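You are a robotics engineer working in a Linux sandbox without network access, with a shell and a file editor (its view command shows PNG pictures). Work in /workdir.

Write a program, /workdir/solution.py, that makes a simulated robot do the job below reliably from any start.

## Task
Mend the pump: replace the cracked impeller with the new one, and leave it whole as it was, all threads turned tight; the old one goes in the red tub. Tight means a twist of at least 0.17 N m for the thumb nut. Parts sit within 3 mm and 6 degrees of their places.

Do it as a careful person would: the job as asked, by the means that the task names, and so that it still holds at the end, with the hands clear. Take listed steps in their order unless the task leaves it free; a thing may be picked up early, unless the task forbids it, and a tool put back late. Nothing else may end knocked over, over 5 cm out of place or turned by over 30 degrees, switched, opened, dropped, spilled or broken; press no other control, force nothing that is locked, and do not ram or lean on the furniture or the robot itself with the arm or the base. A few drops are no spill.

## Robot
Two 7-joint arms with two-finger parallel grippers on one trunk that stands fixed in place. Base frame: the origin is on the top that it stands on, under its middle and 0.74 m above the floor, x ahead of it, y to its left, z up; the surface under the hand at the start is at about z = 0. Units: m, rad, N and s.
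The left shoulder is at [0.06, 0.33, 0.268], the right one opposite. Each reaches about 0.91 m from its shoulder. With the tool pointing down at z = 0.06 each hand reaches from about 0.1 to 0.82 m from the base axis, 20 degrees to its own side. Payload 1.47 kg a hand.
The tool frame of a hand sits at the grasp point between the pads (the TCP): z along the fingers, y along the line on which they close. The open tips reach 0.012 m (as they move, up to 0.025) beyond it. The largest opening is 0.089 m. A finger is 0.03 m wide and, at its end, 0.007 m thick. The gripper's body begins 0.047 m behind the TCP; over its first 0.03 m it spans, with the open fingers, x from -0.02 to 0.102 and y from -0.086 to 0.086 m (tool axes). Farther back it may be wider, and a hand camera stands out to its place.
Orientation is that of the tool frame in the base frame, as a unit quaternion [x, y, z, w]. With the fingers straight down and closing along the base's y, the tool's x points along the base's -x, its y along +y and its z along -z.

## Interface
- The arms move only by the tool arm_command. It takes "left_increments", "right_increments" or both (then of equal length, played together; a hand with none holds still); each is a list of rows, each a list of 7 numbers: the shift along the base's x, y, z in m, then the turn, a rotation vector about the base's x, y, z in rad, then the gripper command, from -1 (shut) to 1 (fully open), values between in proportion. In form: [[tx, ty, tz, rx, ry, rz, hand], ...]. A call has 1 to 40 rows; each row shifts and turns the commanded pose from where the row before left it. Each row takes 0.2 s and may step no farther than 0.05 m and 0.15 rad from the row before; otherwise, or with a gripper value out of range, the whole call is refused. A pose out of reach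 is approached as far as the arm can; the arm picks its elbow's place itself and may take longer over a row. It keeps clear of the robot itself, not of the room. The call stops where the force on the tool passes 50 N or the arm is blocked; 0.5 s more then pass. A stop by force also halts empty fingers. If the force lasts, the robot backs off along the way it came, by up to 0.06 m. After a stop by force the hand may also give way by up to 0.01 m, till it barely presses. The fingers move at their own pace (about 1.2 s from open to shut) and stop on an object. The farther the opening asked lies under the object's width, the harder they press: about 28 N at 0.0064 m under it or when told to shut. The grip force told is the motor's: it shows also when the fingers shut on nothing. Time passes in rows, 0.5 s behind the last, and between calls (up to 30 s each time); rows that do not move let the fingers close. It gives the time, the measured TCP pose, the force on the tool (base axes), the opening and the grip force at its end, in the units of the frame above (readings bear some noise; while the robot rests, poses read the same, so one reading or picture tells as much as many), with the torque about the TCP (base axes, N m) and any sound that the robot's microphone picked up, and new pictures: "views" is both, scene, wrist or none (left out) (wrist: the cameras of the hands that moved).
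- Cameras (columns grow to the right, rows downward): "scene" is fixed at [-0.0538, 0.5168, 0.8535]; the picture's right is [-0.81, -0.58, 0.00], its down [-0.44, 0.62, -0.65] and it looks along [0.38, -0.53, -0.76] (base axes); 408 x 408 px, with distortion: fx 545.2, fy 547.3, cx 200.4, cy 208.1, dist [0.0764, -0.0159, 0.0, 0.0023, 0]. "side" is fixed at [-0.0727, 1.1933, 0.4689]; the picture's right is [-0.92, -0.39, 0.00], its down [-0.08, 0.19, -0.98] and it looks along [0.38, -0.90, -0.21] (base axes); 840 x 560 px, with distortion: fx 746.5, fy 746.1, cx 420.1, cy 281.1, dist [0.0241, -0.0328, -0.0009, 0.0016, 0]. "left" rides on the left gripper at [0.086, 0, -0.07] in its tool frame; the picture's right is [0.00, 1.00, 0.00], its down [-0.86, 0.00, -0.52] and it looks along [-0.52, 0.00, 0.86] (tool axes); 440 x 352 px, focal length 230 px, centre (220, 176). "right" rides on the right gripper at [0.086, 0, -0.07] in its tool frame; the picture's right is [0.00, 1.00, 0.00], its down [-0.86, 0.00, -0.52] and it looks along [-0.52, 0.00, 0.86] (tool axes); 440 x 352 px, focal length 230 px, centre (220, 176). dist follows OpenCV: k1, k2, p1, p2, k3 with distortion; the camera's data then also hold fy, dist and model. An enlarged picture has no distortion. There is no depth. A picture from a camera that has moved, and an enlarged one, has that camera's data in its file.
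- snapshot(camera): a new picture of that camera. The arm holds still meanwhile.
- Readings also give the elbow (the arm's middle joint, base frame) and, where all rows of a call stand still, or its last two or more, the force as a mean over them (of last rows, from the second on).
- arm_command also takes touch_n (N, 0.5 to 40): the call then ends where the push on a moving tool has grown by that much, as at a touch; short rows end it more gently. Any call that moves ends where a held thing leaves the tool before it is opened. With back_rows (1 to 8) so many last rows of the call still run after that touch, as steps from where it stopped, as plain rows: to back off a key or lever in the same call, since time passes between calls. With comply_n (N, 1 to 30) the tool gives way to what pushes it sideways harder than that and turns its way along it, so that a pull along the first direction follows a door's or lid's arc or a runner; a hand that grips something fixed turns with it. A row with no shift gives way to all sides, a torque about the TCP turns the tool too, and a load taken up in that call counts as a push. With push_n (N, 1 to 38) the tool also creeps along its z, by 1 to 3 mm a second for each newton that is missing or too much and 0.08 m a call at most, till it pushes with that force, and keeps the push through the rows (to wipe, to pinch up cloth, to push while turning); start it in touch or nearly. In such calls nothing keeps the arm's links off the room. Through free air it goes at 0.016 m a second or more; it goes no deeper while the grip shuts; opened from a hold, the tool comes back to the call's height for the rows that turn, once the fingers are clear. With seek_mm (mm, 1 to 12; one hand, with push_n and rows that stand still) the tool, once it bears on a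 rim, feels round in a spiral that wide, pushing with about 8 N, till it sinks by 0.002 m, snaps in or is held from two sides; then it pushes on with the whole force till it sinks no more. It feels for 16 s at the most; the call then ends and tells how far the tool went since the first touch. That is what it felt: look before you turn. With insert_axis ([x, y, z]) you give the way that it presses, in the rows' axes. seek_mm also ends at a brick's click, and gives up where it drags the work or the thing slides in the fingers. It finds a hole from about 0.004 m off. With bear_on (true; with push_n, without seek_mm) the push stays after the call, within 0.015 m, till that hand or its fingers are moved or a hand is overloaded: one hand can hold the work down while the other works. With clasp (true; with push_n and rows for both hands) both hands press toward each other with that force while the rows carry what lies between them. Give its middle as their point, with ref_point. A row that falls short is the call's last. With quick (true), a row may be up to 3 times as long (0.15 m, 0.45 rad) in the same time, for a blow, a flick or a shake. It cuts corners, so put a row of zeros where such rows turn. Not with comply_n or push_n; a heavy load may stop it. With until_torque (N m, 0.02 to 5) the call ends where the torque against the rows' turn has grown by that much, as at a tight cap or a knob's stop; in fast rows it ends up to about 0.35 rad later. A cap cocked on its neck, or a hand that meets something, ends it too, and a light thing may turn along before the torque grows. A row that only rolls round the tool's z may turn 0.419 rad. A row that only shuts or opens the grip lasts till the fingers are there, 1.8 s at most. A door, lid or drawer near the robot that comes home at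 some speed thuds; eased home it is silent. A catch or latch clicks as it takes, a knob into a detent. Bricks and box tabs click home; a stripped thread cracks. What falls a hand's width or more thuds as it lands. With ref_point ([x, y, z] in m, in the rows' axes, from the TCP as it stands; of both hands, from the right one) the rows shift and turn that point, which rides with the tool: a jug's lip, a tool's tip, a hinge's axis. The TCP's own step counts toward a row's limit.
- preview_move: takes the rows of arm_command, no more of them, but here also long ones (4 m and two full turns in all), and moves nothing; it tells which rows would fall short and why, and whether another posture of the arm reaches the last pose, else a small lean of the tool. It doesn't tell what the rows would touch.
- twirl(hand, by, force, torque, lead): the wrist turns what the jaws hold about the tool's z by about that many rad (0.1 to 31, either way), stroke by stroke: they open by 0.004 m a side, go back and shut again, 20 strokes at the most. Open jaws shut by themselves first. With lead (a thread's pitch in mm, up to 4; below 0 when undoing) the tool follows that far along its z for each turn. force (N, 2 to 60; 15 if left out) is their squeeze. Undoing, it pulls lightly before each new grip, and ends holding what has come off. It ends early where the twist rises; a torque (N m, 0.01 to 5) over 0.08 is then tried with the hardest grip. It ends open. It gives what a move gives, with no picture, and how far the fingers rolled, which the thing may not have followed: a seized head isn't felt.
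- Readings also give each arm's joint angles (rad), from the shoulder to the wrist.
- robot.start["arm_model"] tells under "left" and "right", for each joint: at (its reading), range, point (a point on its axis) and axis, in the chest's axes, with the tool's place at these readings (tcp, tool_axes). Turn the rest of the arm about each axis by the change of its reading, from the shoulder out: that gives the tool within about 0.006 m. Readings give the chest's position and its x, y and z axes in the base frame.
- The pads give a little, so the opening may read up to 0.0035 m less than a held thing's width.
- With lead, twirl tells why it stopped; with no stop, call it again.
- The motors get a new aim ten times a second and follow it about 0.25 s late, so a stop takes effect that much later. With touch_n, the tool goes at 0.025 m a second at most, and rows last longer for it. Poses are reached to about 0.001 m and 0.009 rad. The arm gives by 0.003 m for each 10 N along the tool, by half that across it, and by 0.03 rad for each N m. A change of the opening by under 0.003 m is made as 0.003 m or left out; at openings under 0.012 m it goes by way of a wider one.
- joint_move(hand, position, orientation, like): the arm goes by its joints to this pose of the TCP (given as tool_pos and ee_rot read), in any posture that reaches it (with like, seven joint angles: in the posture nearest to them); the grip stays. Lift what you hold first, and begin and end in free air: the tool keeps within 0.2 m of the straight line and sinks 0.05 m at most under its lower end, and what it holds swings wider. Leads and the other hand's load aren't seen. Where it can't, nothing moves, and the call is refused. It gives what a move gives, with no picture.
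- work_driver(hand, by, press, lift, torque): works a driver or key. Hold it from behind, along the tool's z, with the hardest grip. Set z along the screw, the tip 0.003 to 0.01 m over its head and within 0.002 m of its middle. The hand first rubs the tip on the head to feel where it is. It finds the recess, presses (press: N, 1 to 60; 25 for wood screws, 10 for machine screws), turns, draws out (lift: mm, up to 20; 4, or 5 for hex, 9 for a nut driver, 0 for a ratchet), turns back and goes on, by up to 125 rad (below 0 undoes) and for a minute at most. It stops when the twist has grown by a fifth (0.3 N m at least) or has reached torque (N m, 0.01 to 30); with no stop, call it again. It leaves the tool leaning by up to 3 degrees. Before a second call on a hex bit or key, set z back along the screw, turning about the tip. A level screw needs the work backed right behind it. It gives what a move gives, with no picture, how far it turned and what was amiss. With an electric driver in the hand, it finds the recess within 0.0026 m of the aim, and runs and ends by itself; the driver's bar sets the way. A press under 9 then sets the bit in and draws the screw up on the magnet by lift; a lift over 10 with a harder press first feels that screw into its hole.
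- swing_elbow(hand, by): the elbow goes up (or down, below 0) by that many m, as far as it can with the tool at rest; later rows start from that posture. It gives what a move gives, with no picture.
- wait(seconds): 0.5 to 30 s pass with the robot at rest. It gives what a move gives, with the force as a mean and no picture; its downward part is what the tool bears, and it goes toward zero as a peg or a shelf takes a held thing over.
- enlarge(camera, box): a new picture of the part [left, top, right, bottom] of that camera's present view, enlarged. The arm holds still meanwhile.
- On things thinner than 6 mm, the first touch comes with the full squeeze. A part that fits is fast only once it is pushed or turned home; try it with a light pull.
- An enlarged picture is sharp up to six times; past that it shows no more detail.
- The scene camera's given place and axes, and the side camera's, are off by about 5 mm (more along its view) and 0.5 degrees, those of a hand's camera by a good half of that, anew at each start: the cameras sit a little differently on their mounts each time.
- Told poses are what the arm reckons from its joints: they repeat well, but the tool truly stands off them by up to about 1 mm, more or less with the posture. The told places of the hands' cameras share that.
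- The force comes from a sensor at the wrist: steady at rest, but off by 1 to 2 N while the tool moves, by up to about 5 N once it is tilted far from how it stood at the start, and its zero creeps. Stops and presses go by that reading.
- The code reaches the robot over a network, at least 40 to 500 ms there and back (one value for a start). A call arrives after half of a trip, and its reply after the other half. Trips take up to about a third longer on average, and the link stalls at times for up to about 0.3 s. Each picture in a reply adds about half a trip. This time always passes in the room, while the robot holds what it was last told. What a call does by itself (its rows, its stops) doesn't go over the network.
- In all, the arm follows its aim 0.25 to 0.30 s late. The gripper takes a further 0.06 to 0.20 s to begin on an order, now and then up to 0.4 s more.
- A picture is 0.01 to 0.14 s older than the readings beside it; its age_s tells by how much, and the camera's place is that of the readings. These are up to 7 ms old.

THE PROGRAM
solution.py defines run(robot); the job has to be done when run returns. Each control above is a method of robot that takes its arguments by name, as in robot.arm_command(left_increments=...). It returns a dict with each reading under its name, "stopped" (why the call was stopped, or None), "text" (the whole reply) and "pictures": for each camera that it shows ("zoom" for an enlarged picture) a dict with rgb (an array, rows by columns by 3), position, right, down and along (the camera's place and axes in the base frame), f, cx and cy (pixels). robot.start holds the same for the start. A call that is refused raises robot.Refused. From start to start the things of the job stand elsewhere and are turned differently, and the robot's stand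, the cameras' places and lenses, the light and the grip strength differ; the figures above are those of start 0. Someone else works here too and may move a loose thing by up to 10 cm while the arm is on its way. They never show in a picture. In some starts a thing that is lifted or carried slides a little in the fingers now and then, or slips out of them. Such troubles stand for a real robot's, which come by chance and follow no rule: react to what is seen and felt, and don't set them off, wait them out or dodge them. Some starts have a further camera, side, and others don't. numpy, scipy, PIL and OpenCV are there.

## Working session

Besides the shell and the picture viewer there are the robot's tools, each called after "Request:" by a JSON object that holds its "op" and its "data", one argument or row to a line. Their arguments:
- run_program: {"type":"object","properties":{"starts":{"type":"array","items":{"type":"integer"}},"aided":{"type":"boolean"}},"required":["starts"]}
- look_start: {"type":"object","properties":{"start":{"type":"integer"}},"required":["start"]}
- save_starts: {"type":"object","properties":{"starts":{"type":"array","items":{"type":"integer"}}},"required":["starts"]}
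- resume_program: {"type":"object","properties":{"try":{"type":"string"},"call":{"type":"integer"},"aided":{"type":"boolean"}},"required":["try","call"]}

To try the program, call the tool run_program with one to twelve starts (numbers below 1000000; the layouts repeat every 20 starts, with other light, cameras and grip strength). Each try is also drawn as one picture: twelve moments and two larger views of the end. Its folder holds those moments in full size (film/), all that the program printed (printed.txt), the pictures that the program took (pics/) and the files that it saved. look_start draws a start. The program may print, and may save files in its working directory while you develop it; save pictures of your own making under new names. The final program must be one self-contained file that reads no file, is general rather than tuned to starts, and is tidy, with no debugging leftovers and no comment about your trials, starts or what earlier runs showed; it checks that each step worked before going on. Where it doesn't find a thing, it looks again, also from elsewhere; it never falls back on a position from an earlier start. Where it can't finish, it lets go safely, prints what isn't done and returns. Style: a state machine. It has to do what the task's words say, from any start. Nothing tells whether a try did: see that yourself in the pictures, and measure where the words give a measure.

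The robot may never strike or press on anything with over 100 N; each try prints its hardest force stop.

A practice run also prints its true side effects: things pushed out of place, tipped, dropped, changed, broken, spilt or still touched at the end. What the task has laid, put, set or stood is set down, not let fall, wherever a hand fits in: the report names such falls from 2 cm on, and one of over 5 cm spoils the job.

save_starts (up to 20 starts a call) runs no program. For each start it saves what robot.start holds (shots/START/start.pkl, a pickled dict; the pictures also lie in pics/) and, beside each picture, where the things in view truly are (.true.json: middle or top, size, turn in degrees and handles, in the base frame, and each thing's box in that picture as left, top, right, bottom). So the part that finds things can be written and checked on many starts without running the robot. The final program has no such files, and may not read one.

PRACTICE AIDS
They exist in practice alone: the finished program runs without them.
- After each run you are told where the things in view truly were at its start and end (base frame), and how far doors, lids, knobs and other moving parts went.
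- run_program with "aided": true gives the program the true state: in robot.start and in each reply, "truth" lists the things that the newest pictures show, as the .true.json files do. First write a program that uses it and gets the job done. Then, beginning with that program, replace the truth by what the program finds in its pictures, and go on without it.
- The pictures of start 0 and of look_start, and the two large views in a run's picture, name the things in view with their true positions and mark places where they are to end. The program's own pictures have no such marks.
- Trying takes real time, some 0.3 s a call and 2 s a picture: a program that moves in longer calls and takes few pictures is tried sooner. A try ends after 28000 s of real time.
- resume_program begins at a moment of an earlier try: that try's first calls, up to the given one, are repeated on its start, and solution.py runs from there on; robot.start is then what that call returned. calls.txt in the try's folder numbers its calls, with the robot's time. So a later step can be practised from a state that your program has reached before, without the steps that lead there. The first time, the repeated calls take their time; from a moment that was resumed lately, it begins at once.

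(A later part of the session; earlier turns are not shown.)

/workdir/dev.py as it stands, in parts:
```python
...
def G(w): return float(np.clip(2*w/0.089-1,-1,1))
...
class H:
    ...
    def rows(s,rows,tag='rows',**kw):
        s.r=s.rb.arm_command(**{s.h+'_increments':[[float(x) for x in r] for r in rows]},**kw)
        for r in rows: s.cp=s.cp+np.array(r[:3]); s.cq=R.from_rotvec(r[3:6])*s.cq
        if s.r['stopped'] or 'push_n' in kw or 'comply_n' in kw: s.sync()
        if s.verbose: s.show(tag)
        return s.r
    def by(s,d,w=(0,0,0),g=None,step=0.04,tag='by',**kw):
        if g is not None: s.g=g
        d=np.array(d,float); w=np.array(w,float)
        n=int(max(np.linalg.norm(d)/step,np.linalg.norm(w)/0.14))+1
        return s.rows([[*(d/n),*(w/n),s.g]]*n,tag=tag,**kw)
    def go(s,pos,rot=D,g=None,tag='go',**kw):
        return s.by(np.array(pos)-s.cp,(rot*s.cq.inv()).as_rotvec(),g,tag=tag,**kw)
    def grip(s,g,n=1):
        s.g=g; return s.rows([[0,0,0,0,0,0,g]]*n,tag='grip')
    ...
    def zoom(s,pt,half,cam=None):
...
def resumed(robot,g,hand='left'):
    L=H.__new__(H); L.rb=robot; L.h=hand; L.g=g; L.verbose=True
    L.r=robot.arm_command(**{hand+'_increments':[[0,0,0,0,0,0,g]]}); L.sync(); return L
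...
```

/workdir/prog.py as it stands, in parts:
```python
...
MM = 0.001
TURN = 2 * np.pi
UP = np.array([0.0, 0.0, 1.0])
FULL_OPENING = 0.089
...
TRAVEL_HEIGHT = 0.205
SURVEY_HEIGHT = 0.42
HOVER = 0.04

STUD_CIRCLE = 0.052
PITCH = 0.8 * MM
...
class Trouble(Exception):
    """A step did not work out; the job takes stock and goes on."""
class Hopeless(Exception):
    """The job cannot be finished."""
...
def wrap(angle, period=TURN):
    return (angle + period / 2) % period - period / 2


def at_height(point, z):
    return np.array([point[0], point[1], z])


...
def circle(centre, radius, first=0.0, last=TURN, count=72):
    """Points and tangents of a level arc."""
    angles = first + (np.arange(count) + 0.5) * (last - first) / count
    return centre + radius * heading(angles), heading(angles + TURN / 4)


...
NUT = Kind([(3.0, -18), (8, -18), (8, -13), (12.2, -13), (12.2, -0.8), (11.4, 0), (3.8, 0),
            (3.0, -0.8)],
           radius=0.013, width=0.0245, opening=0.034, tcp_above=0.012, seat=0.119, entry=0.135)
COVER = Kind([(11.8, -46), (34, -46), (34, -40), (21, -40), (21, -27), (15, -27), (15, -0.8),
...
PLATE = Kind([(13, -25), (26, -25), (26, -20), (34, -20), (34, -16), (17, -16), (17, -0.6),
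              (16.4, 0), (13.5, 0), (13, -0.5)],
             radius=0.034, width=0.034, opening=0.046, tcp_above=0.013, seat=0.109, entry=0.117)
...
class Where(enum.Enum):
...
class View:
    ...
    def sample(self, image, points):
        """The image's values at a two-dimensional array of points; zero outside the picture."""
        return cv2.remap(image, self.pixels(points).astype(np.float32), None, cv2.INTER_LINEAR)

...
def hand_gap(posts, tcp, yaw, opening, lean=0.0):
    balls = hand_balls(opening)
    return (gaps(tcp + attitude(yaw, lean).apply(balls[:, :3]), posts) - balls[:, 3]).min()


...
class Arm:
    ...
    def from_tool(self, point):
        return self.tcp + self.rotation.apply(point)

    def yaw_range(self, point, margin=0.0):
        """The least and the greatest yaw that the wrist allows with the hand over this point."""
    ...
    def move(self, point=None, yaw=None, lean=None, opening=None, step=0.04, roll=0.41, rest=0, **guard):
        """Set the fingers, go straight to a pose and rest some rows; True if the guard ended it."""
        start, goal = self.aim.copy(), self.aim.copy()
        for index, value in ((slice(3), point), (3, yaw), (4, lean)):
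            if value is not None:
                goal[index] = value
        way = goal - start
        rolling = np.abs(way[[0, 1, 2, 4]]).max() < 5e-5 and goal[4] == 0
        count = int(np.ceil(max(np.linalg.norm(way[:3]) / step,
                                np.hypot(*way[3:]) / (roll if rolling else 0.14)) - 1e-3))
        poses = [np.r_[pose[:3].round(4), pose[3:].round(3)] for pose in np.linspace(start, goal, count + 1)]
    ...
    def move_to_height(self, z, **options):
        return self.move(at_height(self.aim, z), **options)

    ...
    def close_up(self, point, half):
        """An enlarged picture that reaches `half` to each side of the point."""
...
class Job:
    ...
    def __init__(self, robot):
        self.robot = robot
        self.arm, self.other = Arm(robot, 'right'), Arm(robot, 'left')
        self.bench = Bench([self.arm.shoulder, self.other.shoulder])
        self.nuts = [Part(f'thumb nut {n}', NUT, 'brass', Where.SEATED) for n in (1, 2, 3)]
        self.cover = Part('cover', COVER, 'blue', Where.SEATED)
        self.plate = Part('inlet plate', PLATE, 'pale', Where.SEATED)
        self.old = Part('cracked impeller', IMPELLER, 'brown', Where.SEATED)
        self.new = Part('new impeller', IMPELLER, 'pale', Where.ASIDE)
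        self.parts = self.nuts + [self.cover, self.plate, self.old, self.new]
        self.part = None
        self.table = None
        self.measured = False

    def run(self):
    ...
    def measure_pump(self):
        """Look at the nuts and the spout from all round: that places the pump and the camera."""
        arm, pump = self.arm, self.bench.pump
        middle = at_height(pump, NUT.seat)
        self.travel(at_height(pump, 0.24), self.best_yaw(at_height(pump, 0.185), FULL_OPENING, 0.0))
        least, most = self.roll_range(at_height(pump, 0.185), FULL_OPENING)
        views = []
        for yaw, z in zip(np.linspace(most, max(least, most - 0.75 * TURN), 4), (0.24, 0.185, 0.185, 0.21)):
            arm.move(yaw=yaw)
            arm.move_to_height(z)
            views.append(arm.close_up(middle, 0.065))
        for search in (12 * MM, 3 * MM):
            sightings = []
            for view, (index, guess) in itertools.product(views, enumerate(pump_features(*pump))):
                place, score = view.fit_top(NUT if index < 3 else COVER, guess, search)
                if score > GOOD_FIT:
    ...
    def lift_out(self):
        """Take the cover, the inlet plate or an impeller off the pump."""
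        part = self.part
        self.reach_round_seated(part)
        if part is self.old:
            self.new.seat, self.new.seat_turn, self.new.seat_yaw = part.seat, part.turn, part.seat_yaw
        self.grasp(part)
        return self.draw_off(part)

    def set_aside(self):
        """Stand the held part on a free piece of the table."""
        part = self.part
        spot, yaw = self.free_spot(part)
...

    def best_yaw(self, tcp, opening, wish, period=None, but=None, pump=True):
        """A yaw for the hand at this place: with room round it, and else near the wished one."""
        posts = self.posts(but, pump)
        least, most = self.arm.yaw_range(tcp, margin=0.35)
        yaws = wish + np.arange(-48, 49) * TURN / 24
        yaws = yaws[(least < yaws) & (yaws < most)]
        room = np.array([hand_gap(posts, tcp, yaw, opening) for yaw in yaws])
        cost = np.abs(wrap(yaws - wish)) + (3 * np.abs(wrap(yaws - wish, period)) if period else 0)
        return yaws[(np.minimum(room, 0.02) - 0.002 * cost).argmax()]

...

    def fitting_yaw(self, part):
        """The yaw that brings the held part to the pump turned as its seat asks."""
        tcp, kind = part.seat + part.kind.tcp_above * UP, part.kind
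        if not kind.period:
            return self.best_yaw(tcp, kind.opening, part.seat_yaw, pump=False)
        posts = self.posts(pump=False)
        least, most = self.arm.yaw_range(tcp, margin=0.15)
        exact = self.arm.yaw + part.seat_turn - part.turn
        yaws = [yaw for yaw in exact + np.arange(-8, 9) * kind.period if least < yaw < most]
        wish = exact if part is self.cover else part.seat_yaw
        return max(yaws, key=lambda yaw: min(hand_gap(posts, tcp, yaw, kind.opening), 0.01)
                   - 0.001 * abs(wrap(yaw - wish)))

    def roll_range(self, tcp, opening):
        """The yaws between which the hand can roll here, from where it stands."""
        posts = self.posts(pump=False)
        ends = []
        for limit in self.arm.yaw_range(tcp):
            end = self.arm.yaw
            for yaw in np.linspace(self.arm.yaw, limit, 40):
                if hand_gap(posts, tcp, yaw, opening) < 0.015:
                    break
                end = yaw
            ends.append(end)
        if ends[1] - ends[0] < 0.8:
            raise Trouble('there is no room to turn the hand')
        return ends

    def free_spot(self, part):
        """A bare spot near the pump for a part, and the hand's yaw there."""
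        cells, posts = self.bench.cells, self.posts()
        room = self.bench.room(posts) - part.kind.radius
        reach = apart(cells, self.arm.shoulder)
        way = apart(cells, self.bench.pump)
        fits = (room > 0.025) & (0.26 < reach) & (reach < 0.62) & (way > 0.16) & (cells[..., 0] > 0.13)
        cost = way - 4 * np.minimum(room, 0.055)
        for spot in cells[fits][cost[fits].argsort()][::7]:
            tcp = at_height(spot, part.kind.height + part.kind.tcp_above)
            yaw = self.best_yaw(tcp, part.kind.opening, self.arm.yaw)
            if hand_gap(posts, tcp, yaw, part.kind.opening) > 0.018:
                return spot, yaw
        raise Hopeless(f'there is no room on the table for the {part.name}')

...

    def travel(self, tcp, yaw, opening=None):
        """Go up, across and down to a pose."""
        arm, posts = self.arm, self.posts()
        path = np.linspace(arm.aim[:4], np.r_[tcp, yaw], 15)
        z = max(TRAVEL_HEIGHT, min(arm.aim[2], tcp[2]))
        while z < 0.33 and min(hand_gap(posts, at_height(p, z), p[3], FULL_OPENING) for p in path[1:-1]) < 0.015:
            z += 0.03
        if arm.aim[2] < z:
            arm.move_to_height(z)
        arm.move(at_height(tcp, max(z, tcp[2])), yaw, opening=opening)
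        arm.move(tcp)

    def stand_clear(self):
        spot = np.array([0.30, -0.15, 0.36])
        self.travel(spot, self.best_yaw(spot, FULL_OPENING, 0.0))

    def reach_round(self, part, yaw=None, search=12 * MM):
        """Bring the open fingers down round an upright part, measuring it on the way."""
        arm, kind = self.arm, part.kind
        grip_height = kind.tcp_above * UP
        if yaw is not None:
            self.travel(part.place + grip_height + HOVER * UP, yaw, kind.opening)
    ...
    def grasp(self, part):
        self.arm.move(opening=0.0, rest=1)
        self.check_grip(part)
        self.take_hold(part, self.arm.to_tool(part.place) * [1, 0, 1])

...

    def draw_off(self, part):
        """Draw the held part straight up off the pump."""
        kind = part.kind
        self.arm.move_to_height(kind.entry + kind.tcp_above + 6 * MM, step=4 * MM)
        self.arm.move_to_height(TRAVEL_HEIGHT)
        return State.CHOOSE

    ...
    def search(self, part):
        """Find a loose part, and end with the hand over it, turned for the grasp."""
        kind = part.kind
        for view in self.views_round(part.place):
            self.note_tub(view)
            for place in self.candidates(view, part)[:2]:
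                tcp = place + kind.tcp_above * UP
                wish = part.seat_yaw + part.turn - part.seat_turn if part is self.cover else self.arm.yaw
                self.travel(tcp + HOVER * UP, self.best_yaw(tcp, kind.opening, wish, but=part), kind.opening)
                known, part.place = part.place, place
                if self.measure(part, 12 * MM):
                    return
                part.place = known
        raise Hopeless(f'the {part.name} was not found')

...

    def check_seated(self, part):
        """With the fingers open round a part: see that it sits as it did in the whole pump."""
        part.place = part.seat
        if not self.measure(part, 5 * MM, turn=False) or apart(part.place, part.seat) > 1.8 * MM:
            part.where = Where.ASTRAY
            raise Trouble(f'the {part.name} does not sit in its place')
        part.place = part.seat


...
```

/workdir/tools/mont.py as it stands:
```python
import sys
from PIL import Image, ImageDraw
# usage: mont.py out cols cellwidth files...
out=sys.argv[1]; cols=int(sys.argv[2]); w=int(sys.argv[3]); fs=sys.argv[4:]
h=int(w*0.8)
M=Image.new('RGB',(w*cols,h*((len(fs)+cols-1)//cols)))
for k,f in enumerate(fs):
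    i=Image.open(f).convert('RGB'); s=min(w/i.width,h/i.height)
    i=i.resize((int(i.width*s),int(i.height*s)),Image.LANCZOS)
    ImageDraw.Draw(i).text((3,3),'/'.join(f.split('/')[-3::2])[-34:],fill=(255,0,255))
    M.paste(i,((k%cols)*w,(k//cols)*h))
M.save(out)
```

Request:
{"op": "resume_program", "data": {
  "try": "019_start11",
  "call": 242,
  "aided": true
}}

```text
start 11: the program ran to its end; ended at 864 s after 148 calls; force stops 0; side effects: hk pump cover is still touched; picture: runs/024_start11/film.png
truly, at the start (base frame, m): new impeller middle [0.437, 0.076, 0.018], turned -179.0 degrees; inlet plate middle [0.324, 0.05, 0.097], turned -90.0 degrees; pump cover middle [0.337, 0.05, 0.116], turned -90.0 degrees; thumb nut middle [0.376, 0.05, 0.11], turned -90.0 degrees; thumb nut middle [0.298, 0.095, 0.11], turned -90.0 degrees; thumb nut middle [0.298, 0.005, 0.11], turned -90.0 degrees; cracked impeller middle [0.324, 0.05, 0.088], turned -90.0 degrees; red tub top [0.366, -0.183, 0.004], turned -119.0 degrees; red tub middle [0.366, -0.183, 0.018], turned -119.0 degrees
truly, at the end (base frame, m): new impeller middle [0.437, 0.076, 0.018], turned -179.0 degrees; inlet plate middle [0.2, -0.111, 0.013], turned -89.0 degrees; pump cover middle [0.212, -0.105, 0.043], turned -67.0 degrees; thumb nut middle [0.166, 0.095, 0.009], turned 6.0 degrees; thumb nut middle [0.284, 0.21, 0.009], turned -2.0 degrees; thumb nut middle [0.165, 0.001, 0.009], turned 99.0 degrees; cracked impeller middle [0.324, 0.05, 0.088], turned -90.0 degrees; red tub top [0.366, -0.183, 0.004], turned -119.0 degrees; red tub middle [0.366, -0.183, 0.018], turned -119.0 degrees
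13/0/2 13/0/3 13/0/2 13/0/2 13/0/2 13/0/2 13/0/2 23/0/1(0) 13/0/1 13/0/1 13/0/1 22/0/0(0) 23/0/0(0) 23/0/0(0) 23/1/0(0) 23/0/0(1) 23/0/0(0) 23/1/0(0) 13/0/0 13/0/1 13/0/-19 13/0/-19 13/0/-19 13/0/-20 13/0/-20 13/0/-20 13/0/-21 13/0/-21 13/0/-21 13/0/-21 13/0/-21 13/0/-22
```

```bash
cd /workdir && cat > solution.py <<'E'
import sys,pickle; sys.path.insert(0,'/workdir')
from dev import *
def run(robot):
    h=resumed(robot,-1,'right'); h.verbose=False
    c=h.cp.copy(); q=h.cq
    def Q(a): return R.from_rotvec([0,0,a])*q
    def state():
        r=h.zoom(h.p+[0,0,-0.04],0.06); T={t['name']:t for t in r['truth'] if 'centre' in t}; t=T.get('inlet plate'); k=T['pump cover']
        return '%d/%d/%d'%(round(t['centre'][2]*1e3),t['yaw'],k['yaw']),t['centre'][2]>0.1
    def lift(z=0.010): h.by([0,0,c[2]+z-h.cp[2]],step=0.004)
    def lower(a=0):
        h.go([*c[:2],h.cp[2]],Q(a)); h.by([0,0,c[2]-h.cp[2]-0.004],step=0.002,touch_n=3)
    def rehook():
        for a in (0,0.006,-0.006,0.012,-0.012,0.02,-0.02,0.03,-0.03):
            lower(a); lift()
            if state()[1]: return True
        return False
    lift()
    for k in range(10):
        if not rehook(): print('no rehook',state()); break
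        s=(-1)**k; d=(0.003,0.003,0.0,0.0,0.006,0.006)[k%6]; A=0.05
        lower(-s*A); h.by([0,0,-d]); h.rows([[0,0,0,0,0,0,-1]]*2); f=h.r['right_mean force']
        h.rows([[0,0,0,0,0,s*A/2,-1]]*4+[[0,0,0,0,0,0,-1]]*2); T=h.r['right_wrist_torque'][2]
        lift(); print(k,s,f,T,state(),h.r['right_opening'])
E
```

```text
(no output)
```

Request:
{"op": "resume_program", "data": {
  "try": "013_start11",
  "call": 168,
  "aided": true
}}

```text
start 11: the program ran to its end; ended at 379 s after 61 calls; force stops 0; side effects: hk pump cover is still touched; picture: runs/025_start11/film.png
truly, at the start (base frame, m): new impeller middle [0.437, 0.076, 0.018], turned -179.0 degrees; inlet plate middle [0.324, 0.05, 0.097], turned -90.0 degrees; pump cover middle [0.337, 0.05, 0.116], turned -90.0 degrees; thumb nut middle [0.376, 0.05, 0.11], turned -90.0 degrees; thumb nut middle [0.298, 0.095, 0.11], turned -90.0 degrees; thumb nut middle [0.298, 0.005, 0.11], turned -90.0 degrees; cracked impeller middle [0.324, 0.05, 0.088], turned -90.0 degrees; red tub top [0.366, -0.183, 0.004], turned -119.0 degrees; red tub middle [0.366, -0.183, 0.018], turned -119.0 degrees
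truly, at the end (base frame, m): new impeller middle [0.437, 0.076, 0.018], turned -179.0 degrees; inlet plate middle [0.323, 0.05, 0.097], turned -90.0 degrees; pump cover middle [0.337, 0.049, 0.127], turned -91.0 degrees; thumb nut middle [0.166, 0.095, 0.009], turned 6.0 degrees; thumb nut middle [0.284, 0.21, 0.009], turned -2.0 degrees; thumb nut middle [0.165, 0.001, 0.009], turned 99.0 degrees; red tub top [0.366, -0.183, 0.004], turned -119.0 degrees; red tub middle [0.366, -0.183, 0.018], turned -119.0 degrees; leaflet middle [0.637, 0.029, 0.133], turned -90.0 degrees
0 1 [2.91, 1.35, 1.7] -0.06 ('106/-90/-90', True) 0.0283
1 -1 [1.36, 2.74, 4.09] 0.56 ('97/-90/-91', False) 0.0292
no rehook ('97/-90/-91', False)
```

```bash
cd /workdir && f=($(ls runs/022_start11/pics/*zoom.png)); g=($(ls runs/020_start11/pics/*zoom.png)); k=($(ls runs/018_start11/pics/*zoom.png)); python tools/mont.py /tmp/m.png 3 560 ${f[0]} ${f[1]} ${g[0]} ${g[4]} ${k[0]} ${k[1]} 2>&1 | tail -1
```

```text
(no output)
```

View /tmp/m.png

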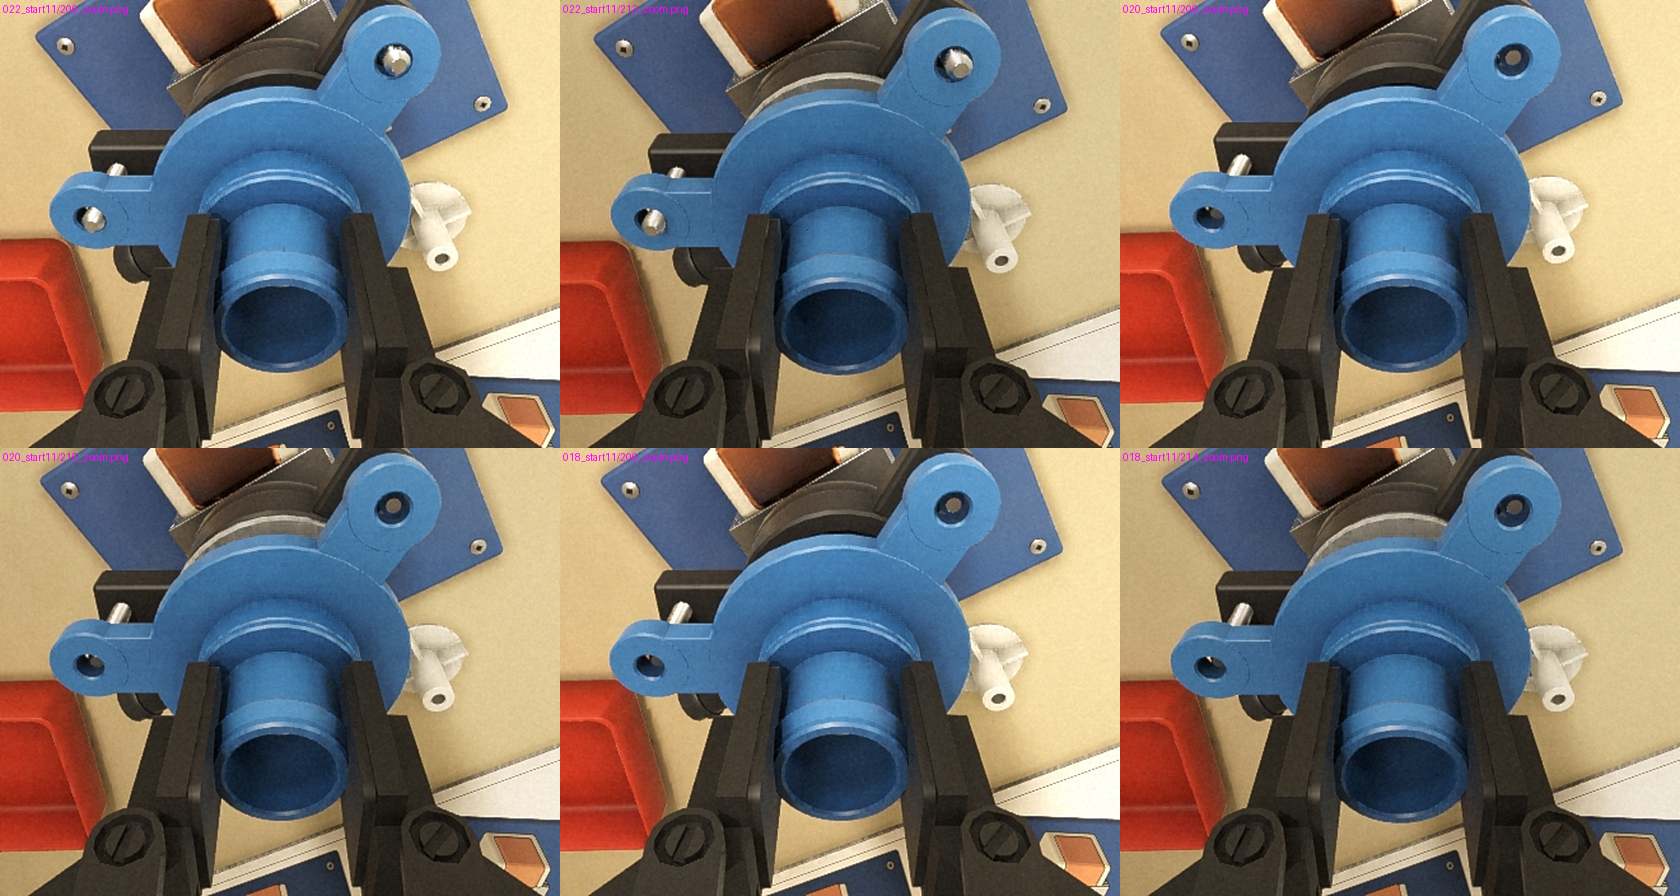

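```bash
cd /workdir && cp prog.py w/prog_v1.py && python - <<'E'
s=open('prog.py').read()
def rep(a,b,n=1):
    global s
    assert s.count(a)>=1,(a,s.count(a))
    s=s.replace(a,b)
rep("radius=0.013, width=0.0245, opening=0.034","radius=0.013, width=0.0245, opening=0.032")
rep("""        self.part = None
        self.table = None
""","""        self.part = None
        self.grip_turn = 0.0
        self.table = None
""")
rep("""        self.grasp(part)
        return self.draw_off(part)

    def set_aside""","""        self.grasp(part)
        if part is self.cover and self.plate.where is Where.SEATED:
            self.free_from_plate()
        return self.draw_off(part)

    def set_aside""")
rep("""    def draw_off(self, part):""","""    def free_from_plate(self):
        \"\"\"The inlet plate may cling to the cover: twist the cover on it until it stays behind.\"\"\"
        arm = self.arm
        z, yaw = arm.aim[2], arm.aim[3]
        for sense in (1, -1) * 4:
            arm.move_to_height(z + 2 * MM, step=4 * MM)
            arm.move(yaw=yaw + sense * 0.06, roll=0.015, until_torque=0.12)
            arm.move_to_height(z - 3 * MM)
            arm.move(yaw=yaw - sense * 0.08, roll=0.015, until_torque=0.3)
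            arm.move_to_height(z + 15 * MM, step=4 * MM)
            if self.plate_is_seated():
                return
        raise Trouble('the inlet plate clings to the cover')

    def draw_off(self, part):""")
rep("""    def check_seated(self, part):""","""    def plate_is_seated(self):
        \"\"\"With the cover raised a little: is the grey rim of the inlet plate seen under it?\"\"\"
        facing = self.arm.yaw + np.pi
        rim = circle(self.plate.seat - 16 * MM * UP, 0.0325, facing - 0.9, facing + 0.9)[0]
        flange = circle(self.arm.from_tool(self.cover.in_hand) - 0.04 * UP, 0.028, facing - 0.9, facing + 0.9)[0]
        view = self.arm.close_up(rim.mean(axis=0), 0.03)
        rim, flange = view.sample(view.rgb, np.array([rim, flange]))
        grey = (rim[:, 0] > 0.6 * np.median(flange[:, 1])) & (rim[:, 0] > 0.7 * rim[:, 2])
        return grey.mean() > 0.25

    def check_seated(self, part):""")
a=s.index("    def best_yaw("); b=s.index("    def fitting_yaw(")
s=s[:a]+'''    def best_yaw(self, tcp, opening, wish, but=None, pump=True):
        """A yaw for the hand at this place: with room round it, and else near the wished one."""
        posts = self.posts(but, pump)
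        least, most = self.arm.yaw_range(tcp, margin=0.35)
        yaws = wish + np.arange(-48, 49) * TURN / 16
        yaws = yaws[(least < yaws) & (yaws < most)]
        room = np.array([hand_gap(posts, tcp, yaw, opening) for yaw in yaws])
        return yaws[(np.minimum(room, 0.02) - 0.002 * np.abs(wrap(yaws - wish))).argmax()]

    def seat_yaw(self, part):
        """A yaw for working at a part's seat."""
        tcp = part.seat + part.kind.tcp_above * UP
        if part.kind is NUT:
            return np.mean(self.roll_range(tcp, NUT.opening))
        return self.best_yaw(tcp, part.kind.opening, self.bench.pump[2], pump=False)

'''+s[b:]
a=s.index("    def roll_range("); b=s.index("    def free_spot(")
s=s[:a]+'''    def roll_range(self, tcp, opening):
        """The ends of the widest range of yaws through which the hand can roll here."""
        posts = self.posts(pump=False)
        yaws = np.linspace(*self.arm.yaw_range(tcp), 60)
        runs = itertools.groupby(yaws, lambda yaw: hand_gap(posts, tcp, yaw, opening) > 0.015)
        widest = max((list(run) for free, run in runs if free), key=len, default=[0.0])
        if widest[-1] - widest[0] < 0.8:
            raise Hopeless('there is no room to turn the hand')
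        return widest[0], widest[-1]

'''+s[b:]
a=s.index("    def travel("); b=s.index("    def stand_clear(")
s=s[:a]+'''    def travel(self, tcp, yaw, opening=None):
        """Go up, across and down to a pose, turning the hand where there is room for that."""
        arm, posts = self.arm, self.posts()
        first, last = arm.aim[:4], np.r_[tcp, yaw]
        routes = [[last], [np.r_[first[:3], yaw], last], [np.r_[tcp, first[3]], last],
                  [np.r_[OPEN_SPACE, first[3]], np.r_[OPEN_SPACE, yaw], last]]
        lowest = max(TRAVEL_HEIGHT, min(first[2], tcp[2]))

        def room(plan):
            z, route = plan
            poses = np.vstack([np.linspace(a, b, 12) for a, b in itertools.pairwise([first] + route)])
            return min(0.015, *(hand_gap(posts, at_height(pose, z), pose[3], 0.06) for pose in poses[1:-1]))

        z, route = max(itertools.product(lowest + np.array([0.0, 0.05, 0.12]), routes), key=room)
        if arm.aim[2] < z:
            arm.move_to_height(z)
        for pose in route:
            arm.move(at_height(pose, max(z, tcp[2])), pose[3], opening=opening)
        arm.move(tcp)

'''+s[b:]
rep("HOVER = 0.04\n","HOVER = 0.04\nOPEN_SPACE = (0.30, -0.05, 0.0)\n")
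rep("""        self.travel(at_height(pump, 0.24), self.best_yaw(at_height(pump, 0.185), FULL_OPENING, 0.0))
        least, most = self.roll_range(at_height(pump, 0.185), FULL_OPENING)
""","""        least, most = self.roll_range(at_height(pump, 0.185), FULL_OPENING)
        self.travel(at_height(pump, 0.24), most)
""")
rep("""        start, goal = self.aim.copy(), self.aim.copy()""","""        start, goal = self.aim.copy(), self.aim.copy()""")
rep("""        if not kind.period:
            return self.best_yaw(tcp, kind.opening, part.seat_yaw, pump=False)
""","""        if kind is NUT:
            return self.seat_yaw(part)
        if kind is PLATE:
            return self.best_yaw(tcp, kind.opening, self.arm.yaw + part.seat_turn - part.turn, pump=False)
""")
rep("wish = part.seat_yaw + part.turn - part.seat_turn if part is self.cover else self.arm.yaw","wish = self.arm.yaw if kind is NUT else part.seat_yaw + part.turn - part.seat_turn")
open('prog.py','w').write(s)
E
cat > solution.py <<'E'
import sys; sys.path.insert(0,'/workdir/w')
import wrap
def run(robot): wrap.run(robot)
E
```

```text
(no output)
```

Request:
{"op": "run_program", "data": {
  "starts": [11,1],
  "aided": true
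}}

```text
start 11: the program ran to its end; ended at 473 s after 326 calls; force stops 0; side effects: none; picture: runs/026_start11/film.png
truly, at the start (base frame, m): new impeller middle [0.437, 0.076, 0.018], turned -179.0 degrees; inlet plate middle [0.324, 0.05, 0.097], turned -90.0 degrees; pump cover middle [0.337, 0.05, 0.116], turned -90.0 degrees; thumb nut middle [0.376, 0.05, 0.11], turned -90.0 degrees; thumb nut middle [0.298, 0.095, 0.11], turned -90.0 degrees; thumb nut middle [0.298, 0.005, 0.11], turned -90.0 degrees; cracked impeller middle [0.324, 0.05, 0.088], turned -90.0 degrees; red tub top [0.366, -0.183, 0.004], turned -119.0 degrees; red tub middle [0.366, -0.183, 0.018], turned -119.0 degrees
truly, at the end (base frame, m): new impeller middle [0.437, 0.076, 0.018], turned -179.0 degrees; inlet plate middle [0.2, -0.109, 0.013], turned -90.0 degrees; pump cover middle [0.213, -0.109, 0.032], turned -90.0 degrees; thumb nut middle [0.285, 0.21, 0.009], turned -53.0 degrees; thumb nut middle [0.165, -0.001, 0.009], turned 49.0 degrees; thumb nut middle [0.166, 0.1, 0.009], turned 1.0 degrees; cracked impeller middle [0.324, 0.05, 0.088], turned -90.0 degrees; red tub top [0.366, -0.183, 0.004], turned -119.0 degrees; red tub middle [0.366, -0.183, 0.018], turned -119.0 degrees
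hould be / 312:LIFT_OUT: the inlet plate is not seen where it should be / 316:LIFT_OUT: the inlet plate is not seen where it should be / 320:LIFT_OUT: the inlet plate is not seen where it should be / 324:LIFT_OUT: the inlet plate is not seen where it should be / 326:Not finished: too many steps went wrong. / 326:Not done: the thumb nut 1 is on the table. / 326:Not done: the thumb nut 2 is on the table. / 326:Not done: the thumb nut 3 is on the table. / 326:Not done: the cover is on the table. / 326:Not done: the cracked impeller is in the pump. / 326:Not done: the new impeller is on the table.

start 1: the program ran to its end; ended at 528 s after 341 calls; force stops 0; side effects: none; picture: runs/026_start1/film.png
truly, at the start (base frame, m): new impeller middle [0.327, 0.104, 0.018], turned -119.0 degrees; inlet plate middle [0.224, 0.2, 0.097], turned -90.0 degrees; pump cover middle [0.237, 0.2, 0.116], turned -90.0 degrees; thumb nut middle [0.276, 0.2, 0.11], turned -90.0 degrees; thumb nut middle [0.198, 0.245, 0.11], turned -90.0 degrees; thumb nut middle [0.198, 0.155, 0.11], turned -90.0 degrees; red tub top [0.194, -0.056, 0.004], turned -170.0 degrees; leaflet middle [0.497, 0.212, 0.133], turned -96.0 degrees; red tub middle [0.194, -0.056, 0.018], turned -170.0 degrees
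truly, at the end (base frame, m): new impeller middle [0.327, 0.104, 0.018], turned -119.0 degrees; inlet plate middle [0.338, -0.21, 0.013], turned -90.0 degrees; pump cover middle [0.351, -0.209, 0.032], turned -90.0 degrees; thumb nut middle [0.16, 0.05, 0.009], turned -32.0 degrees; thumb nut middle [0.326, 0.013, 0.009], turned -50.0 degrees; thumb nut middle [0.366, -0.086, 0.009], turned 44.0 degrees; cracked impeller middle [0.224, 0.2, 0.088], turned -90.0 degrees; red tub top [0.194, -0.056, 0.004], turned -170.0 degrees; red tub middle [0.194, -0.056, 0.018], turned -170.0 degrees
hould be / 327:LIFT_OUT: the inlet plate is not seen where it should be / 331:LIFT_OUT: the inlet plate is not seen where it should be / 335:LIFT_OUT: the inlet plate is not seen where it should be / 339:LIFT_OUT: the inlet plate is not seen where it should be / 341:Not finished: too many steps went wrong. / 341:Not done: the thumb nut 1 is on the table. / 341:Not done: the thumb nut 2 is on the table. / 341:Not done: the thumb nut 3 is on the table. / 341:Not done: the cover is on the table. / 341:Not done: the cracked impeller is in the pump. / 341:Not done: the new impeller is on the table.
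```

```bash
cd /workdir && cat > tools/st.sh <<'E'
#!/bin/bash
# usage: st.sh run 'STATE regex' nlines  -> compact log
grep -m1 -A${3:-30} "$2" runs/$1/log.txt | grep -v "^     T " | sed -e 's/ j3=[^ ]* j7=[^ ]*//' -e 's/, /,/g' -e 's/ r t=/ t/' | cut -c1-${4:-170}
E
chmod +x tools/st.sh; tools/st.sh 026_start11 "STATE LIFT_OUT cover" 34 | tail -17; grep -m1 -A40 "STATE LIFT_OUT cover" runs/026_start11/log.txt | grep -o "inlet plate[^;]*;[^;]*;"; tools/st.sh 026_start1 "STATE LIFT_OUT cover" 34 | tail -17;  grep -m1 -A40 "STATE LIFT_OUT cover" runs/026_start1/log.txt | grep -o "inlet plate[^;]*;[^;]*;"
```

```text
  #147 t306 n=1 d=[0.3,0.0,-0.4],0.00 p=[0.3241,0.0487,0.1415] yaw=-0.004 F=[0.1,0.4,0.6] Tz=0.01 o=0.0456 gf=0.2 
  #148 t307 n=1 d=[-0.3,0.3,0.4],0.00 p=[0.324,0.0487,0.1415] yaw=-0.004 F=[0.1,0.5,0.5] Tz=0.02 o=0.0456 gf=0.1 
  #149 t308 n=1 d=[-0.3,0.3,0.4],0.00 p=[0.3234,0.0501,0.1426] yaw=-0.004 F=[0.3,0.1,0.8] Tz=0.02 o=0.0456 gf=0.0 
  #150 t310 n=2 d=[0.0,0.0,0.0],0.00 p=[0.3234,0.0501,0.1425] yaw=-0.004 F=[0.3,0.1,0.7] Tz=0.02 o=0.03 gf=27.9 
  #151 t310 n=1 d=[0.0,0.0,2.0],0.00 p=[0.3232,0.0502,0.1441] yaw=-0.004 F=[0.1,0.5,-0.1] Tz=0.02 o=0.03 gf=28.0 
  #152 t312 n=4 d=[0.0,0.0,0.0],0.06 p=[0.3234,0.0502,0.1438] yaw=0.014 F=[-0.1,0.5,0.0] Tz=0.02 o=0.03 gf=28.1 stopped in row 3 (right hand): the torque grew by the amou
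  #153 t312 n=1 d=[0.0,0.0,-5.0],0.00 p=[0.3236,0.0503,0.1422] yaw=0.012 F=[-2.2,-2.4,6.8] Tz=0.0 o=0.03 gf=27.8 
  #154 t314 n=7 d=[0.0,0.0,0.0],-0.09 p=[0.3235,0.0503,0.1422] yaw=-0.028 F=[-0.3,-0.3,0.5] Tz=0.04 o=0.03 gf=27.7 stopped in row 5 (right hand): the torque grew by the a
  #155 t316 n=5 d=[0.0,0.0,18.0],0.00 p=[0.3235,0.0505,0.1606] yaw=-0.028 F=[0.4,0.3,-0.2] Tz=0.04 o=0.03 gf=27.7 
  #156 enlarge [160,97,274,188]
  #157 t317 n=4 d=[0.0,0.0,-13.0],0.00 p=[0.3235,0.0503,0.1469] yaw=-0.028 F=[-0.1,0.4,-0.3] Tz=0.03 o=0.03 gf=27.7 
  #158 t318 n=3 d=[0.0,0.0,0.0],-0.03 p=[0.3235,0.0501,0.1467] yaw=-0.032 F=[-0.4,0.4,-0.3] Tz=0.02 o=0.03 gf=27.3 stopped in row 3 (right hand): the torque grew by the a
  #159 t319 n=1 d=[0.0,0.0,-5.0],0.00 p=[0.3237,0.0502,0.1423] yaw=-0.032 F=[-0.5,0.4,0.0] Tz=0.02 o=0.03 gf=27.9 
  #160 t320 n=8 d=[0.0,0.0,0.0],0.11 p=[0.3236,0.0502,0.1423] yaw=0.012 F=[0.1,0.4,0.1] Tz=0.02 o=0.03 gf=27.9 stopped in row 6 (right hand): the torque grew by the amoun
  #161 t322 n=5 d=[0.0,0.0,18.0],0.00 p=[0.323,0.0499,0.1606] yaw=0.010 F=[0.1,0.5,-0.7] Tz=0.02 o=0.03 gf=27.7 
  #162 enlarge [161,97,275,188]
  #163 t324 n=4 d=[0.0,0.0,-13.0],0.00 p=[0.3233,0.05,0.1471] yaw=0.010 F=[-0.2,1.0,-0.5] Tz=0.02 o=0.03 gf=28.1 
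inlet plate [0.324, 0.05, 0.097] y-90 t0; pump cover [0.337, 0.05, 0.116] y-90 t0;
inlet plate [0.324, 0.05, 0.097] y-90 t0; pump cover [0.337, 0.05, 0.116] y-90 t0;
inlet plate [0.324, 0.05, 0.115] y-91 t0; pump cover [0.337, 0.05, 0.134] y-91 t0;
inlet plate [0.324, 0.05, 0.115] y-89 t0; pump cover [0.337, 0.05, 0.134] y-89 t0;
inlet plate [0.323, 0.05, 0.115] y-91 t0; pump cover [0.336, 0.05, 0.134] y-91 t0;
  #163 t344 n=1 d=[-0.1,0.6,0.2],0.00 p=[0.2251,0.2006,0.1417] yaw=-0.006 F=[-0.1,0.1,0.1] Tz=-0.01 o=0.0461 gf=0.0 
  #164 t345 n=1 d=[0.0,-0.3,0.2],0.00 p=[0.225,0.2005,0.1416] yaw=-0.006 F=[0.0,0.1,0.3] Tz=-0.01 o=0.0461 gf=0.1 
  #165 t347 n=2 d=[0.0,0.0,0.0],0.00 p=[0.2249,0.2003,0.1427] yaw=-0.006 F=[0.0,0.1,0.2] Tz=-0.01 o=0.0299 gf=27.5 
  #166 t348 n=1 d=[0.0,0.0,2.0],0.00 p=[0.2249,0.2004,0.1448] yaw=-0.006 F=[-0.1,0.1,-0.7] Tz=-0.01 o=0.0299 gf=28.0 
  #167 t349 n=4 d=[0.0,0.0,0.0],0.06 p=[0.2249,0.2005,0.1439] yaw=0.012 F=[-0.1,0.3,-0.7] Tz=-0.03 o=0.0299 gf=27.7 stopped in row 3 (right hand): the torque grew by the 
  #168 t350 n=1 d=[0.0,0.0,-5.0],0.00 p=[0.2252,0.201,0.1429] yaw=0.012 F=[-0.1,-1.9,5.4] Tz=-0.07 o=0.0299 gf=27.6 
  #169 t351 n=7 d=[0.0,0.0,0.0],-0.09 p=[0.2251,0.201,0.1429] yaw=-0.032 F=[-0.2,-0.4,0.0] Tz=-0.02 o=0.0299 gf=28.1 stopped in row 6 (right hand): the torque grew by the
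  #170 t353 n=5 d=[0.0,0.0,18.0],0.00 p=[0.2245,0.2007,0.1609] yaw=-0.032 F=[-0.2,0.3,-0.7] Tz=0.0 o=0.0299 gf=27.7 
  #171 enlarge [158,98,272,189]
  #172 t355 n=4 d=[0.0,0.0,-13.0],0.00 p=[0.225,0.201,0.1479] yaw=-0.032 F=[-0.3,0.2,-0.6] Tz=-0.01 o=0.0299 gf=27.6 
  #173 t356 n=2 d=[0.0,0.0,0.0],-0.03 p=[0.2251,0.2007,0.1476] yaw=-0.038 F=[-0.1,0.0,-0.6] Tz=0.01 o=0.0299 gf=27.9 stopped in row 2 (right hand): the torque grew by the
  #174 t357 n=1 d=[0.0,0.0,-5.0],0.00 p=[0.225,0.2007,0.1428] yaw=-0.038 F=[-0.3,0.1,-0.6] Tz=0.0 o=0.0299 gf=27.8 
  #175 t358 n=8 d=[0.0,0.0,0.0],0.12 p=[0.225,0.2007,0.1428] yaw=0.008 F=[-0.1,0.2,-0.1] Tz=-0.01 o=0.0299 gf=28.1 stopped in row 6 (right hand): the torque grew by the a
  #176 t360 n=5 d=[0.0,0.0,18.0],0.00 p=[0.2248,0.2006,0.1613] yaw=0.008 F=[0.0,0.1,-0.7] Tz=0.0 o=0.0299 gf=28.0 
  #177 enlarge [158,97,272,189]
  #178 t362 n=4 d=[0.0,0.0,-13.0],0.00 p=[0.225,0.2007,0.1476] yaw=0.004 F=[-0.2,0.2,-0.7] Tz=-0.01 o=0.0299 gf=27.8 
  #179 t363 n=4 d=[0.0,0.0,0.0],0.05 p=[0.2251,0.2004,0.1476] yaw=0.014 F=[-0.3,-0.1,-0.4] Tz=-0.05 o=0.0299 gf=27.5 stopped in row 3 (right hand): the torque grew by the
inlet plate [0.224, 0.2, 0.097] y-90 t0; pump cover [0.237, 0.2, 0.116] y-90 t0;
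inlet plate [0.224, 0.2, 0.097] y-90 t0; pump cover [0.237, 0.2, 0.116] y-90 t0;
inlet plate [0.224, 0.2, 0.114] y-91 t0; pump cover [0.237, 0.2, 0.134] y-91 t0;
inlet plate [0.224, 0.2, 0.115] y-89 t0; pump cover [0.237, 0.2, 0.134] y-89 t0;
inlet plate [0.223, 0.2, 0.115] y-91 t0; pump cover [0.236, 0.2, 0.134] y-91 t0;
```

```bash
cd /workdir && grep -m1 "#154 " runs/026_start11/log.txt | cut -c150-600; cat > solution.py <<'E'
import sys,pickle; sys.path.insert(0,'/workdir')
from dev import *
def run(robot):
    h=resumed(robot,-1,'right'); h.verbose=False
    c=h.cp.copy(); q=h.cq; c[2]=0.1425
    def Q(a): return R.from_rotvec([0,0,a])*q
    def state():
        r=h.zoom(h.p+[0,0,-0.04],0.06); T={t['name']:t for t in r['truth'] if 'centre' in t}; t=T.get('inlet plate'); k=T['pump cover']
        return '%d/%d/%d'%(round(t['centre'][2]*1e3),t['yaw'],k['yaw']),t['centre'][2]>0.1
    def lift(z=0.010): h.by([0,0,c[2]+z-h.cp[2]],step=0.004)
    def lower(a=0):
        h.go([*c[:2],h.cp[2]],Q(a)); h.by([0,0,c[2]-h.cp[2]-0.001],step=0.004)
    def rehook():
        if state()[1]: return True
        for a in (0,0.008,-0.008,0.016,-0.016,0.024,-0.024,0.032,-0.032):
            lower(a); lift()
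            if state()[1]: return True
        return False
    lift()
    for k,(d,A) in enumerate([(0,0.04),(0.003,0.04),(0.007,0.05),(0.003,0.06)]*3):
        if not rehook(): print('no rehook',state()); break
        s=(-1)**(k//4+k)
        lower(-s*0.02); h.by([0,0,-d]); h.rows([[0,0,0,0,0,0,-1]]*2); f=h.r['right_mean force'][2]
        h.rows([[0,0,0,0,0,s*(A+0.02)/4,-1]]*4+[[0,0,0,0,0,0,-1]]*2); T=h.r['right_wrist_torque'][2]; f2=h.r['right_mean force'][2]
        lift(); print(k,d,s*A,f,f2,T,state())
E
```

```text
d in row 5 (right hand): the torque grew by the amount asked; the commanded pose is now the measured one
```

Request:
{"op": "resume_program", "data": {
  "try": "026_start11",
  "call": 150,
  "aided": true
}}

```text
start 11: the program ran to its end; ended at 378 s after 80 calls; force stops 0; side effects: hk pump cover is still touched; picture: runs/027_start11/film.png
truly, at the start (base frame, m): new impeller middle [0.437, 0.076, 0.018], turned -179.0 degrees; inlet plate middle [0.324, 0.05, 0.097], turned -90.0 degrees; pump cover middle [0.337, 0.05, 0.116], turned -90.0 degrees; thumb nut middle [0.376, 0.05, 0.11], turned -90.0 degrees; thumb nut middle [0.298, 0.095, 0.11], turned -90.0 degrees; thumb nut middle [0.298, 0.005, 0.11], turned -90.0 degrees; cracked impeller middle [0.324, 0.05, 0.088], turned -90.0 degrees; red tub top [0.366, -0.183, 0.004], turned -119.0 degrees; red tub middle [0.366, -0.183, 0.018], turned -119.0 degrees
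truly, at the end (base frame, m): new impeller middle [0.437, 0.076, 0.018], turned -179.0 degrees; inlet plate middle [0.324, 0.049, 0.096], turned -91.0 degrees; pump cover middle [0.337, 0.05, 0.127], turned -91.0 degrees; thumb nut middle [0.285, 0.21, 0.009], turned -53.0 degrees; thumb nut middle [0.165, -0.001, 0.009], turned 49.0 degrees; thumb nut middle [0.166, 0.1, 0.009], turned 1.0 degrees; cracked impeller middle [0.324, 0.05, 0.088], turned -90.0 degrees; red tub top [0.366, -0.183, 0.004], turned -119.0 degrees; red tub middle [0.366, -0.183, 0.018], turned -119.0 degrees; leaflet middle [0.637, 0.029, 0.133], turned -90.0 degrees
0 0 0.04 1.81 0.86 -0.31 ('105/-89/-89', True)
1 0.003 -0.04 9.14 8.38 0.35 ('106/-91/-91', True)
2 0.007 0.05 21.56 18.2 -0.21 ('104/-90/-90', True)
3 0.003 -0.06 4.78 3.96 0.32 ('107/-91/-91', True)
4 0 -0.04 0.78 0.41 0.03 ('97/-91/-91', False)
no rehook ('96/-91/-91', False)
```

```bash
cd /workdir && cat > solution.py <<'E'
import sys,pickle; sys.path.insert(0,'/workdir')
from dev import *
def run(robot):
    h=resumed(robot,-1,'right'); h.verbose=False
    c=h.cp.copy(); q=h.cq; c[2]=0.1425
    def state():
        r=h.zoom(h.p+[0,0,-0.04],0.06); T={t['name']:t for t in r['truth'] if 'centre' in t}; t=T.get('inlet plate')
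        return round(t['centre'][2]*1e3),t['tilt']
    def lift(z,step=0.004): h.by([0,0,c[2]+z-h.cp[2]],step=step)
    def reset():
        h.go([*c[:2],h.cp[2]],q); h.by([0,0,c[2]-h.cp[2]-0.004],step=0.002,touch_n=4)
        h.grip(G(0.04)); h.go(c,q); h.grip(-1,2)
    Z=[0]*6+[-1]
    def wait(): robot.wait(seconds=8)
    def bounce(): h.rows([[0,0,0.004,0,0,0,-1],[0,0,-0.004,0,0,0,-1]]*20)
    def knock(): h.rows([[0,0,0,0,0,0.06,-1],[0,0,0,0,0,-0.12,-1],[0,0,0,0,0,0.06,-1],Z]*10)
    def orbit(): h.rows([[*(0.003*np.array([np.cos(a)-np.cos(a-1.257),np.sin(a)-np.sin(a-1.257)])),0,0,0,0,-1] for a in np.arange(40)*1.257])
    res={}
    for k in range(3):
        for fn in (wait,bounce,knock,orbit):
            lift(0.005); s=state(); n=0
            while s[0]>97 and n<6:
                fn(); n+=1; s=state()
            res.setdefault(fn.__name__,[]).append((n,*s)); reset()
    for k,v in res.items(): print(k,*v)
E
```

```text
(no output)
```

Request:
{"op": "resume_program", "data": {
  "try": "026_start11",
  "call": 150,
  "aided": true
}}

```text
start 11: the program ran to its end; ended at 1022 s after 229 calls; force stops 0; side effects: hk pump cover is still touched; picture: runs/028_start11/film.png
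truly, at the start (base frame, m): new impeller middle [0.437, 0.076, 0.018], turned -179.0 degrees; inlet plate middle [0.324, 0.05, 0.097], turned -90.0 degrees; pump cover middle [0.337, 0.05, 0.116], turned -90.0 degrees; thumb nut middle [0.376, 0.05, 0.11], turned -90.0 degrees; thumb nut middle [0.298, 0.095, 0.11], turned -90.0 degrees; thumb nut middle [0.298, 0.005, 0.11], turned -90.0 degrees; cracked impeller middle [0.324, 0.05, 0.088], turned -90.0 degrees; red tub top [0.366, -0.183, 0.004], turned -119.0 degrees; red tub middle [0.366, -0.183, 0.018], turned -119.0 degrees
truly, at the end (base frame, m): new impeller middle [0.437, 0.076, 0.018], turned -179.0 degrees; inlet plate middle [0.325, 0.05, 0.096], turned -90.0 degrees; pump cover middle [0.338, 0.05, 0.116], turned -90.0 degrees; thumb nut middle [0.285, 0.21, 0.009], turned -53.0 degrees; thumb nut middle [0.165, -0.001, 0.009], turned 49.0 degrees; thumb nut middle [0.166, 0.1, 0.009], turned 1.0 degrees; red tub top [0.366, -0.183, 0.004], turned -119.0 degrees; red tub middle [0.366, -0.183, 0.018], turned -119.0 degrees; leaflet middle [0.637, 0.029, 0.133], turned -90.0 degrees
wait (6, 101, 0) (6, 101, 0) (6, 101, 0)
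bounce (6, 102, 1) (6, 101, 1) (6, 101, 0)
knock (6, 100, 0) (6, 100, 1) (6, 101, 0)
orbit (6, 101, 1) (6, 99, 5) (6, 101, 1)
```

```bash
cd /workdir && cat > solution.py <<'E'
import sys,pickle; sys.path.insert(0,'/workdir')
from dev import *
def run(robot):
    h=resumed(robot,-1,'right'); h.verbose=False
    c=h.cp.copy(); q=h.cq; c[2]=0.1425
    def Q(a): return R.from_rotvec([0,0,a])*q
    def state():
        r=h.zoom(h.p+[0,0,-0.04],0.06); T={t['name']:t for t in r['truth'] if 'centre' in t}; t=T.get('inlet plate'); k=T['pump cover']
        return t['centre'],t['tilt'],t['yaw'],k['yaw']
    def lift(z,step=0.004): h.by([0,0,c[2]+z-h.cp[2]],step=step)
    def still(): h.rows([[0,0,0,0,0,0,-1]]*2); return h.r['right_mean force'],h.r['right_wrist_torque'][2]
    lift(0.028,0.01); print(state())
    h.go(h.cp,Q(0.6)); h.by([0,0,-0.034],step=0.003,touch_n=4); print(h.p,state())
    h.by([0,0,-0.002]); print(still())
    h.by([0,0,0],[0,0,0.4]); print('press twist',still(),state())
    lift(0.002); h.by([0.006,0,0],step=0.001); print('side',still(),state())
    h.by([0,0,0],[0,0,0.4]); print('side twist',still(),state())
    h.by([-0.006,0,0],step=0.002); lift(0.014); print(state())
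E
```

```text
(no output)
```

Request:
{"op": "resume_program", "data": {
  "try": "026_start11",
  "call": 150,
  "aided": true
}}

```text
start 11: the program ran to its end; ended at 330 s after 21 calls; force stops 0; side effects: hk pump cover is still touched; picture: runs/029_start11/film.png
truly, at the start (base frame, m): new impeller middle [0.437, 0.076, 0.018], turned -179.0 degrees; inlet plate middle [0.324, 0.05, 0.097], turned -90.0 degrees; pump cover middle [0.337, 0.05, 0.116], turned -90.0 degrees; thumb nut middle [0.376, 0.05, 0.11], turned -90.0 degrees; thumb nut middle [0.298, 0.095, 0.11], turned -90.0 degrees; thumb nut middle [0.298, 0.005, 0.11], turned -90.0 degrees; cracked impeller middle [0.324, 0.05, 0.088], turned -90.0 degrees; red tub top [0.366, -0.183, 0.004], turned -119.0 degrees; red tub middle [0.366, -0.183, 0.018], turned -119.0 degrees
truly, at the end (base frame, m): new impeller middle [0.437, 0.076, 0.018], turned -179.0 degrees; inlet plate middle [0.324, 0.05, 0.097], turned -11.0 degrees; pump cover middle [0.326, 0.063, 0.13], turned -10.0 degrees; thumb nut middle [0.285, 0.21, 0.009], turned -53.0 degrees; thumb nut middle [0.165, -0.001, 0.009], turned 49.0 degrees; thumb nut middle [0.166, 0.1, 0.009], turned 1.0 degrees; red tub top [0.366, -0.183, 0.004], turned -119.0 degrees; red tub middle [0.366, -0.183, 0.018], turned -119.0 degrees; leaflet middle [0.637, 0.029, 0.133], turned -90.0 degrees
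([0.324, 0.05, 0.125], 0, -90.0, -90.0)
[0.3237 0.0502 0.1424] ([0.324, 0.051, 0.096], 0, -55.0, -55.0)
([-0.52, 1.13, 3.72], -0.01)
press twist ([0.16, -1.29, 5.11], 0.05) ([0.324, 0.051, 0.096], 0, -32.0, -32.0)
side ([-7.04, -0.72, 1.07], 0.01) ([0.325, 0.05, 0.098], 1, -32.0, -32.0)
side twist ([-4.63, 0.5, 0.49], 0.01) ([0.325, 0.05, 0.098], 2, -11.0, -10.0)
([0.324, 0.05, 0.097], 0, -11.0, -10.0)
```

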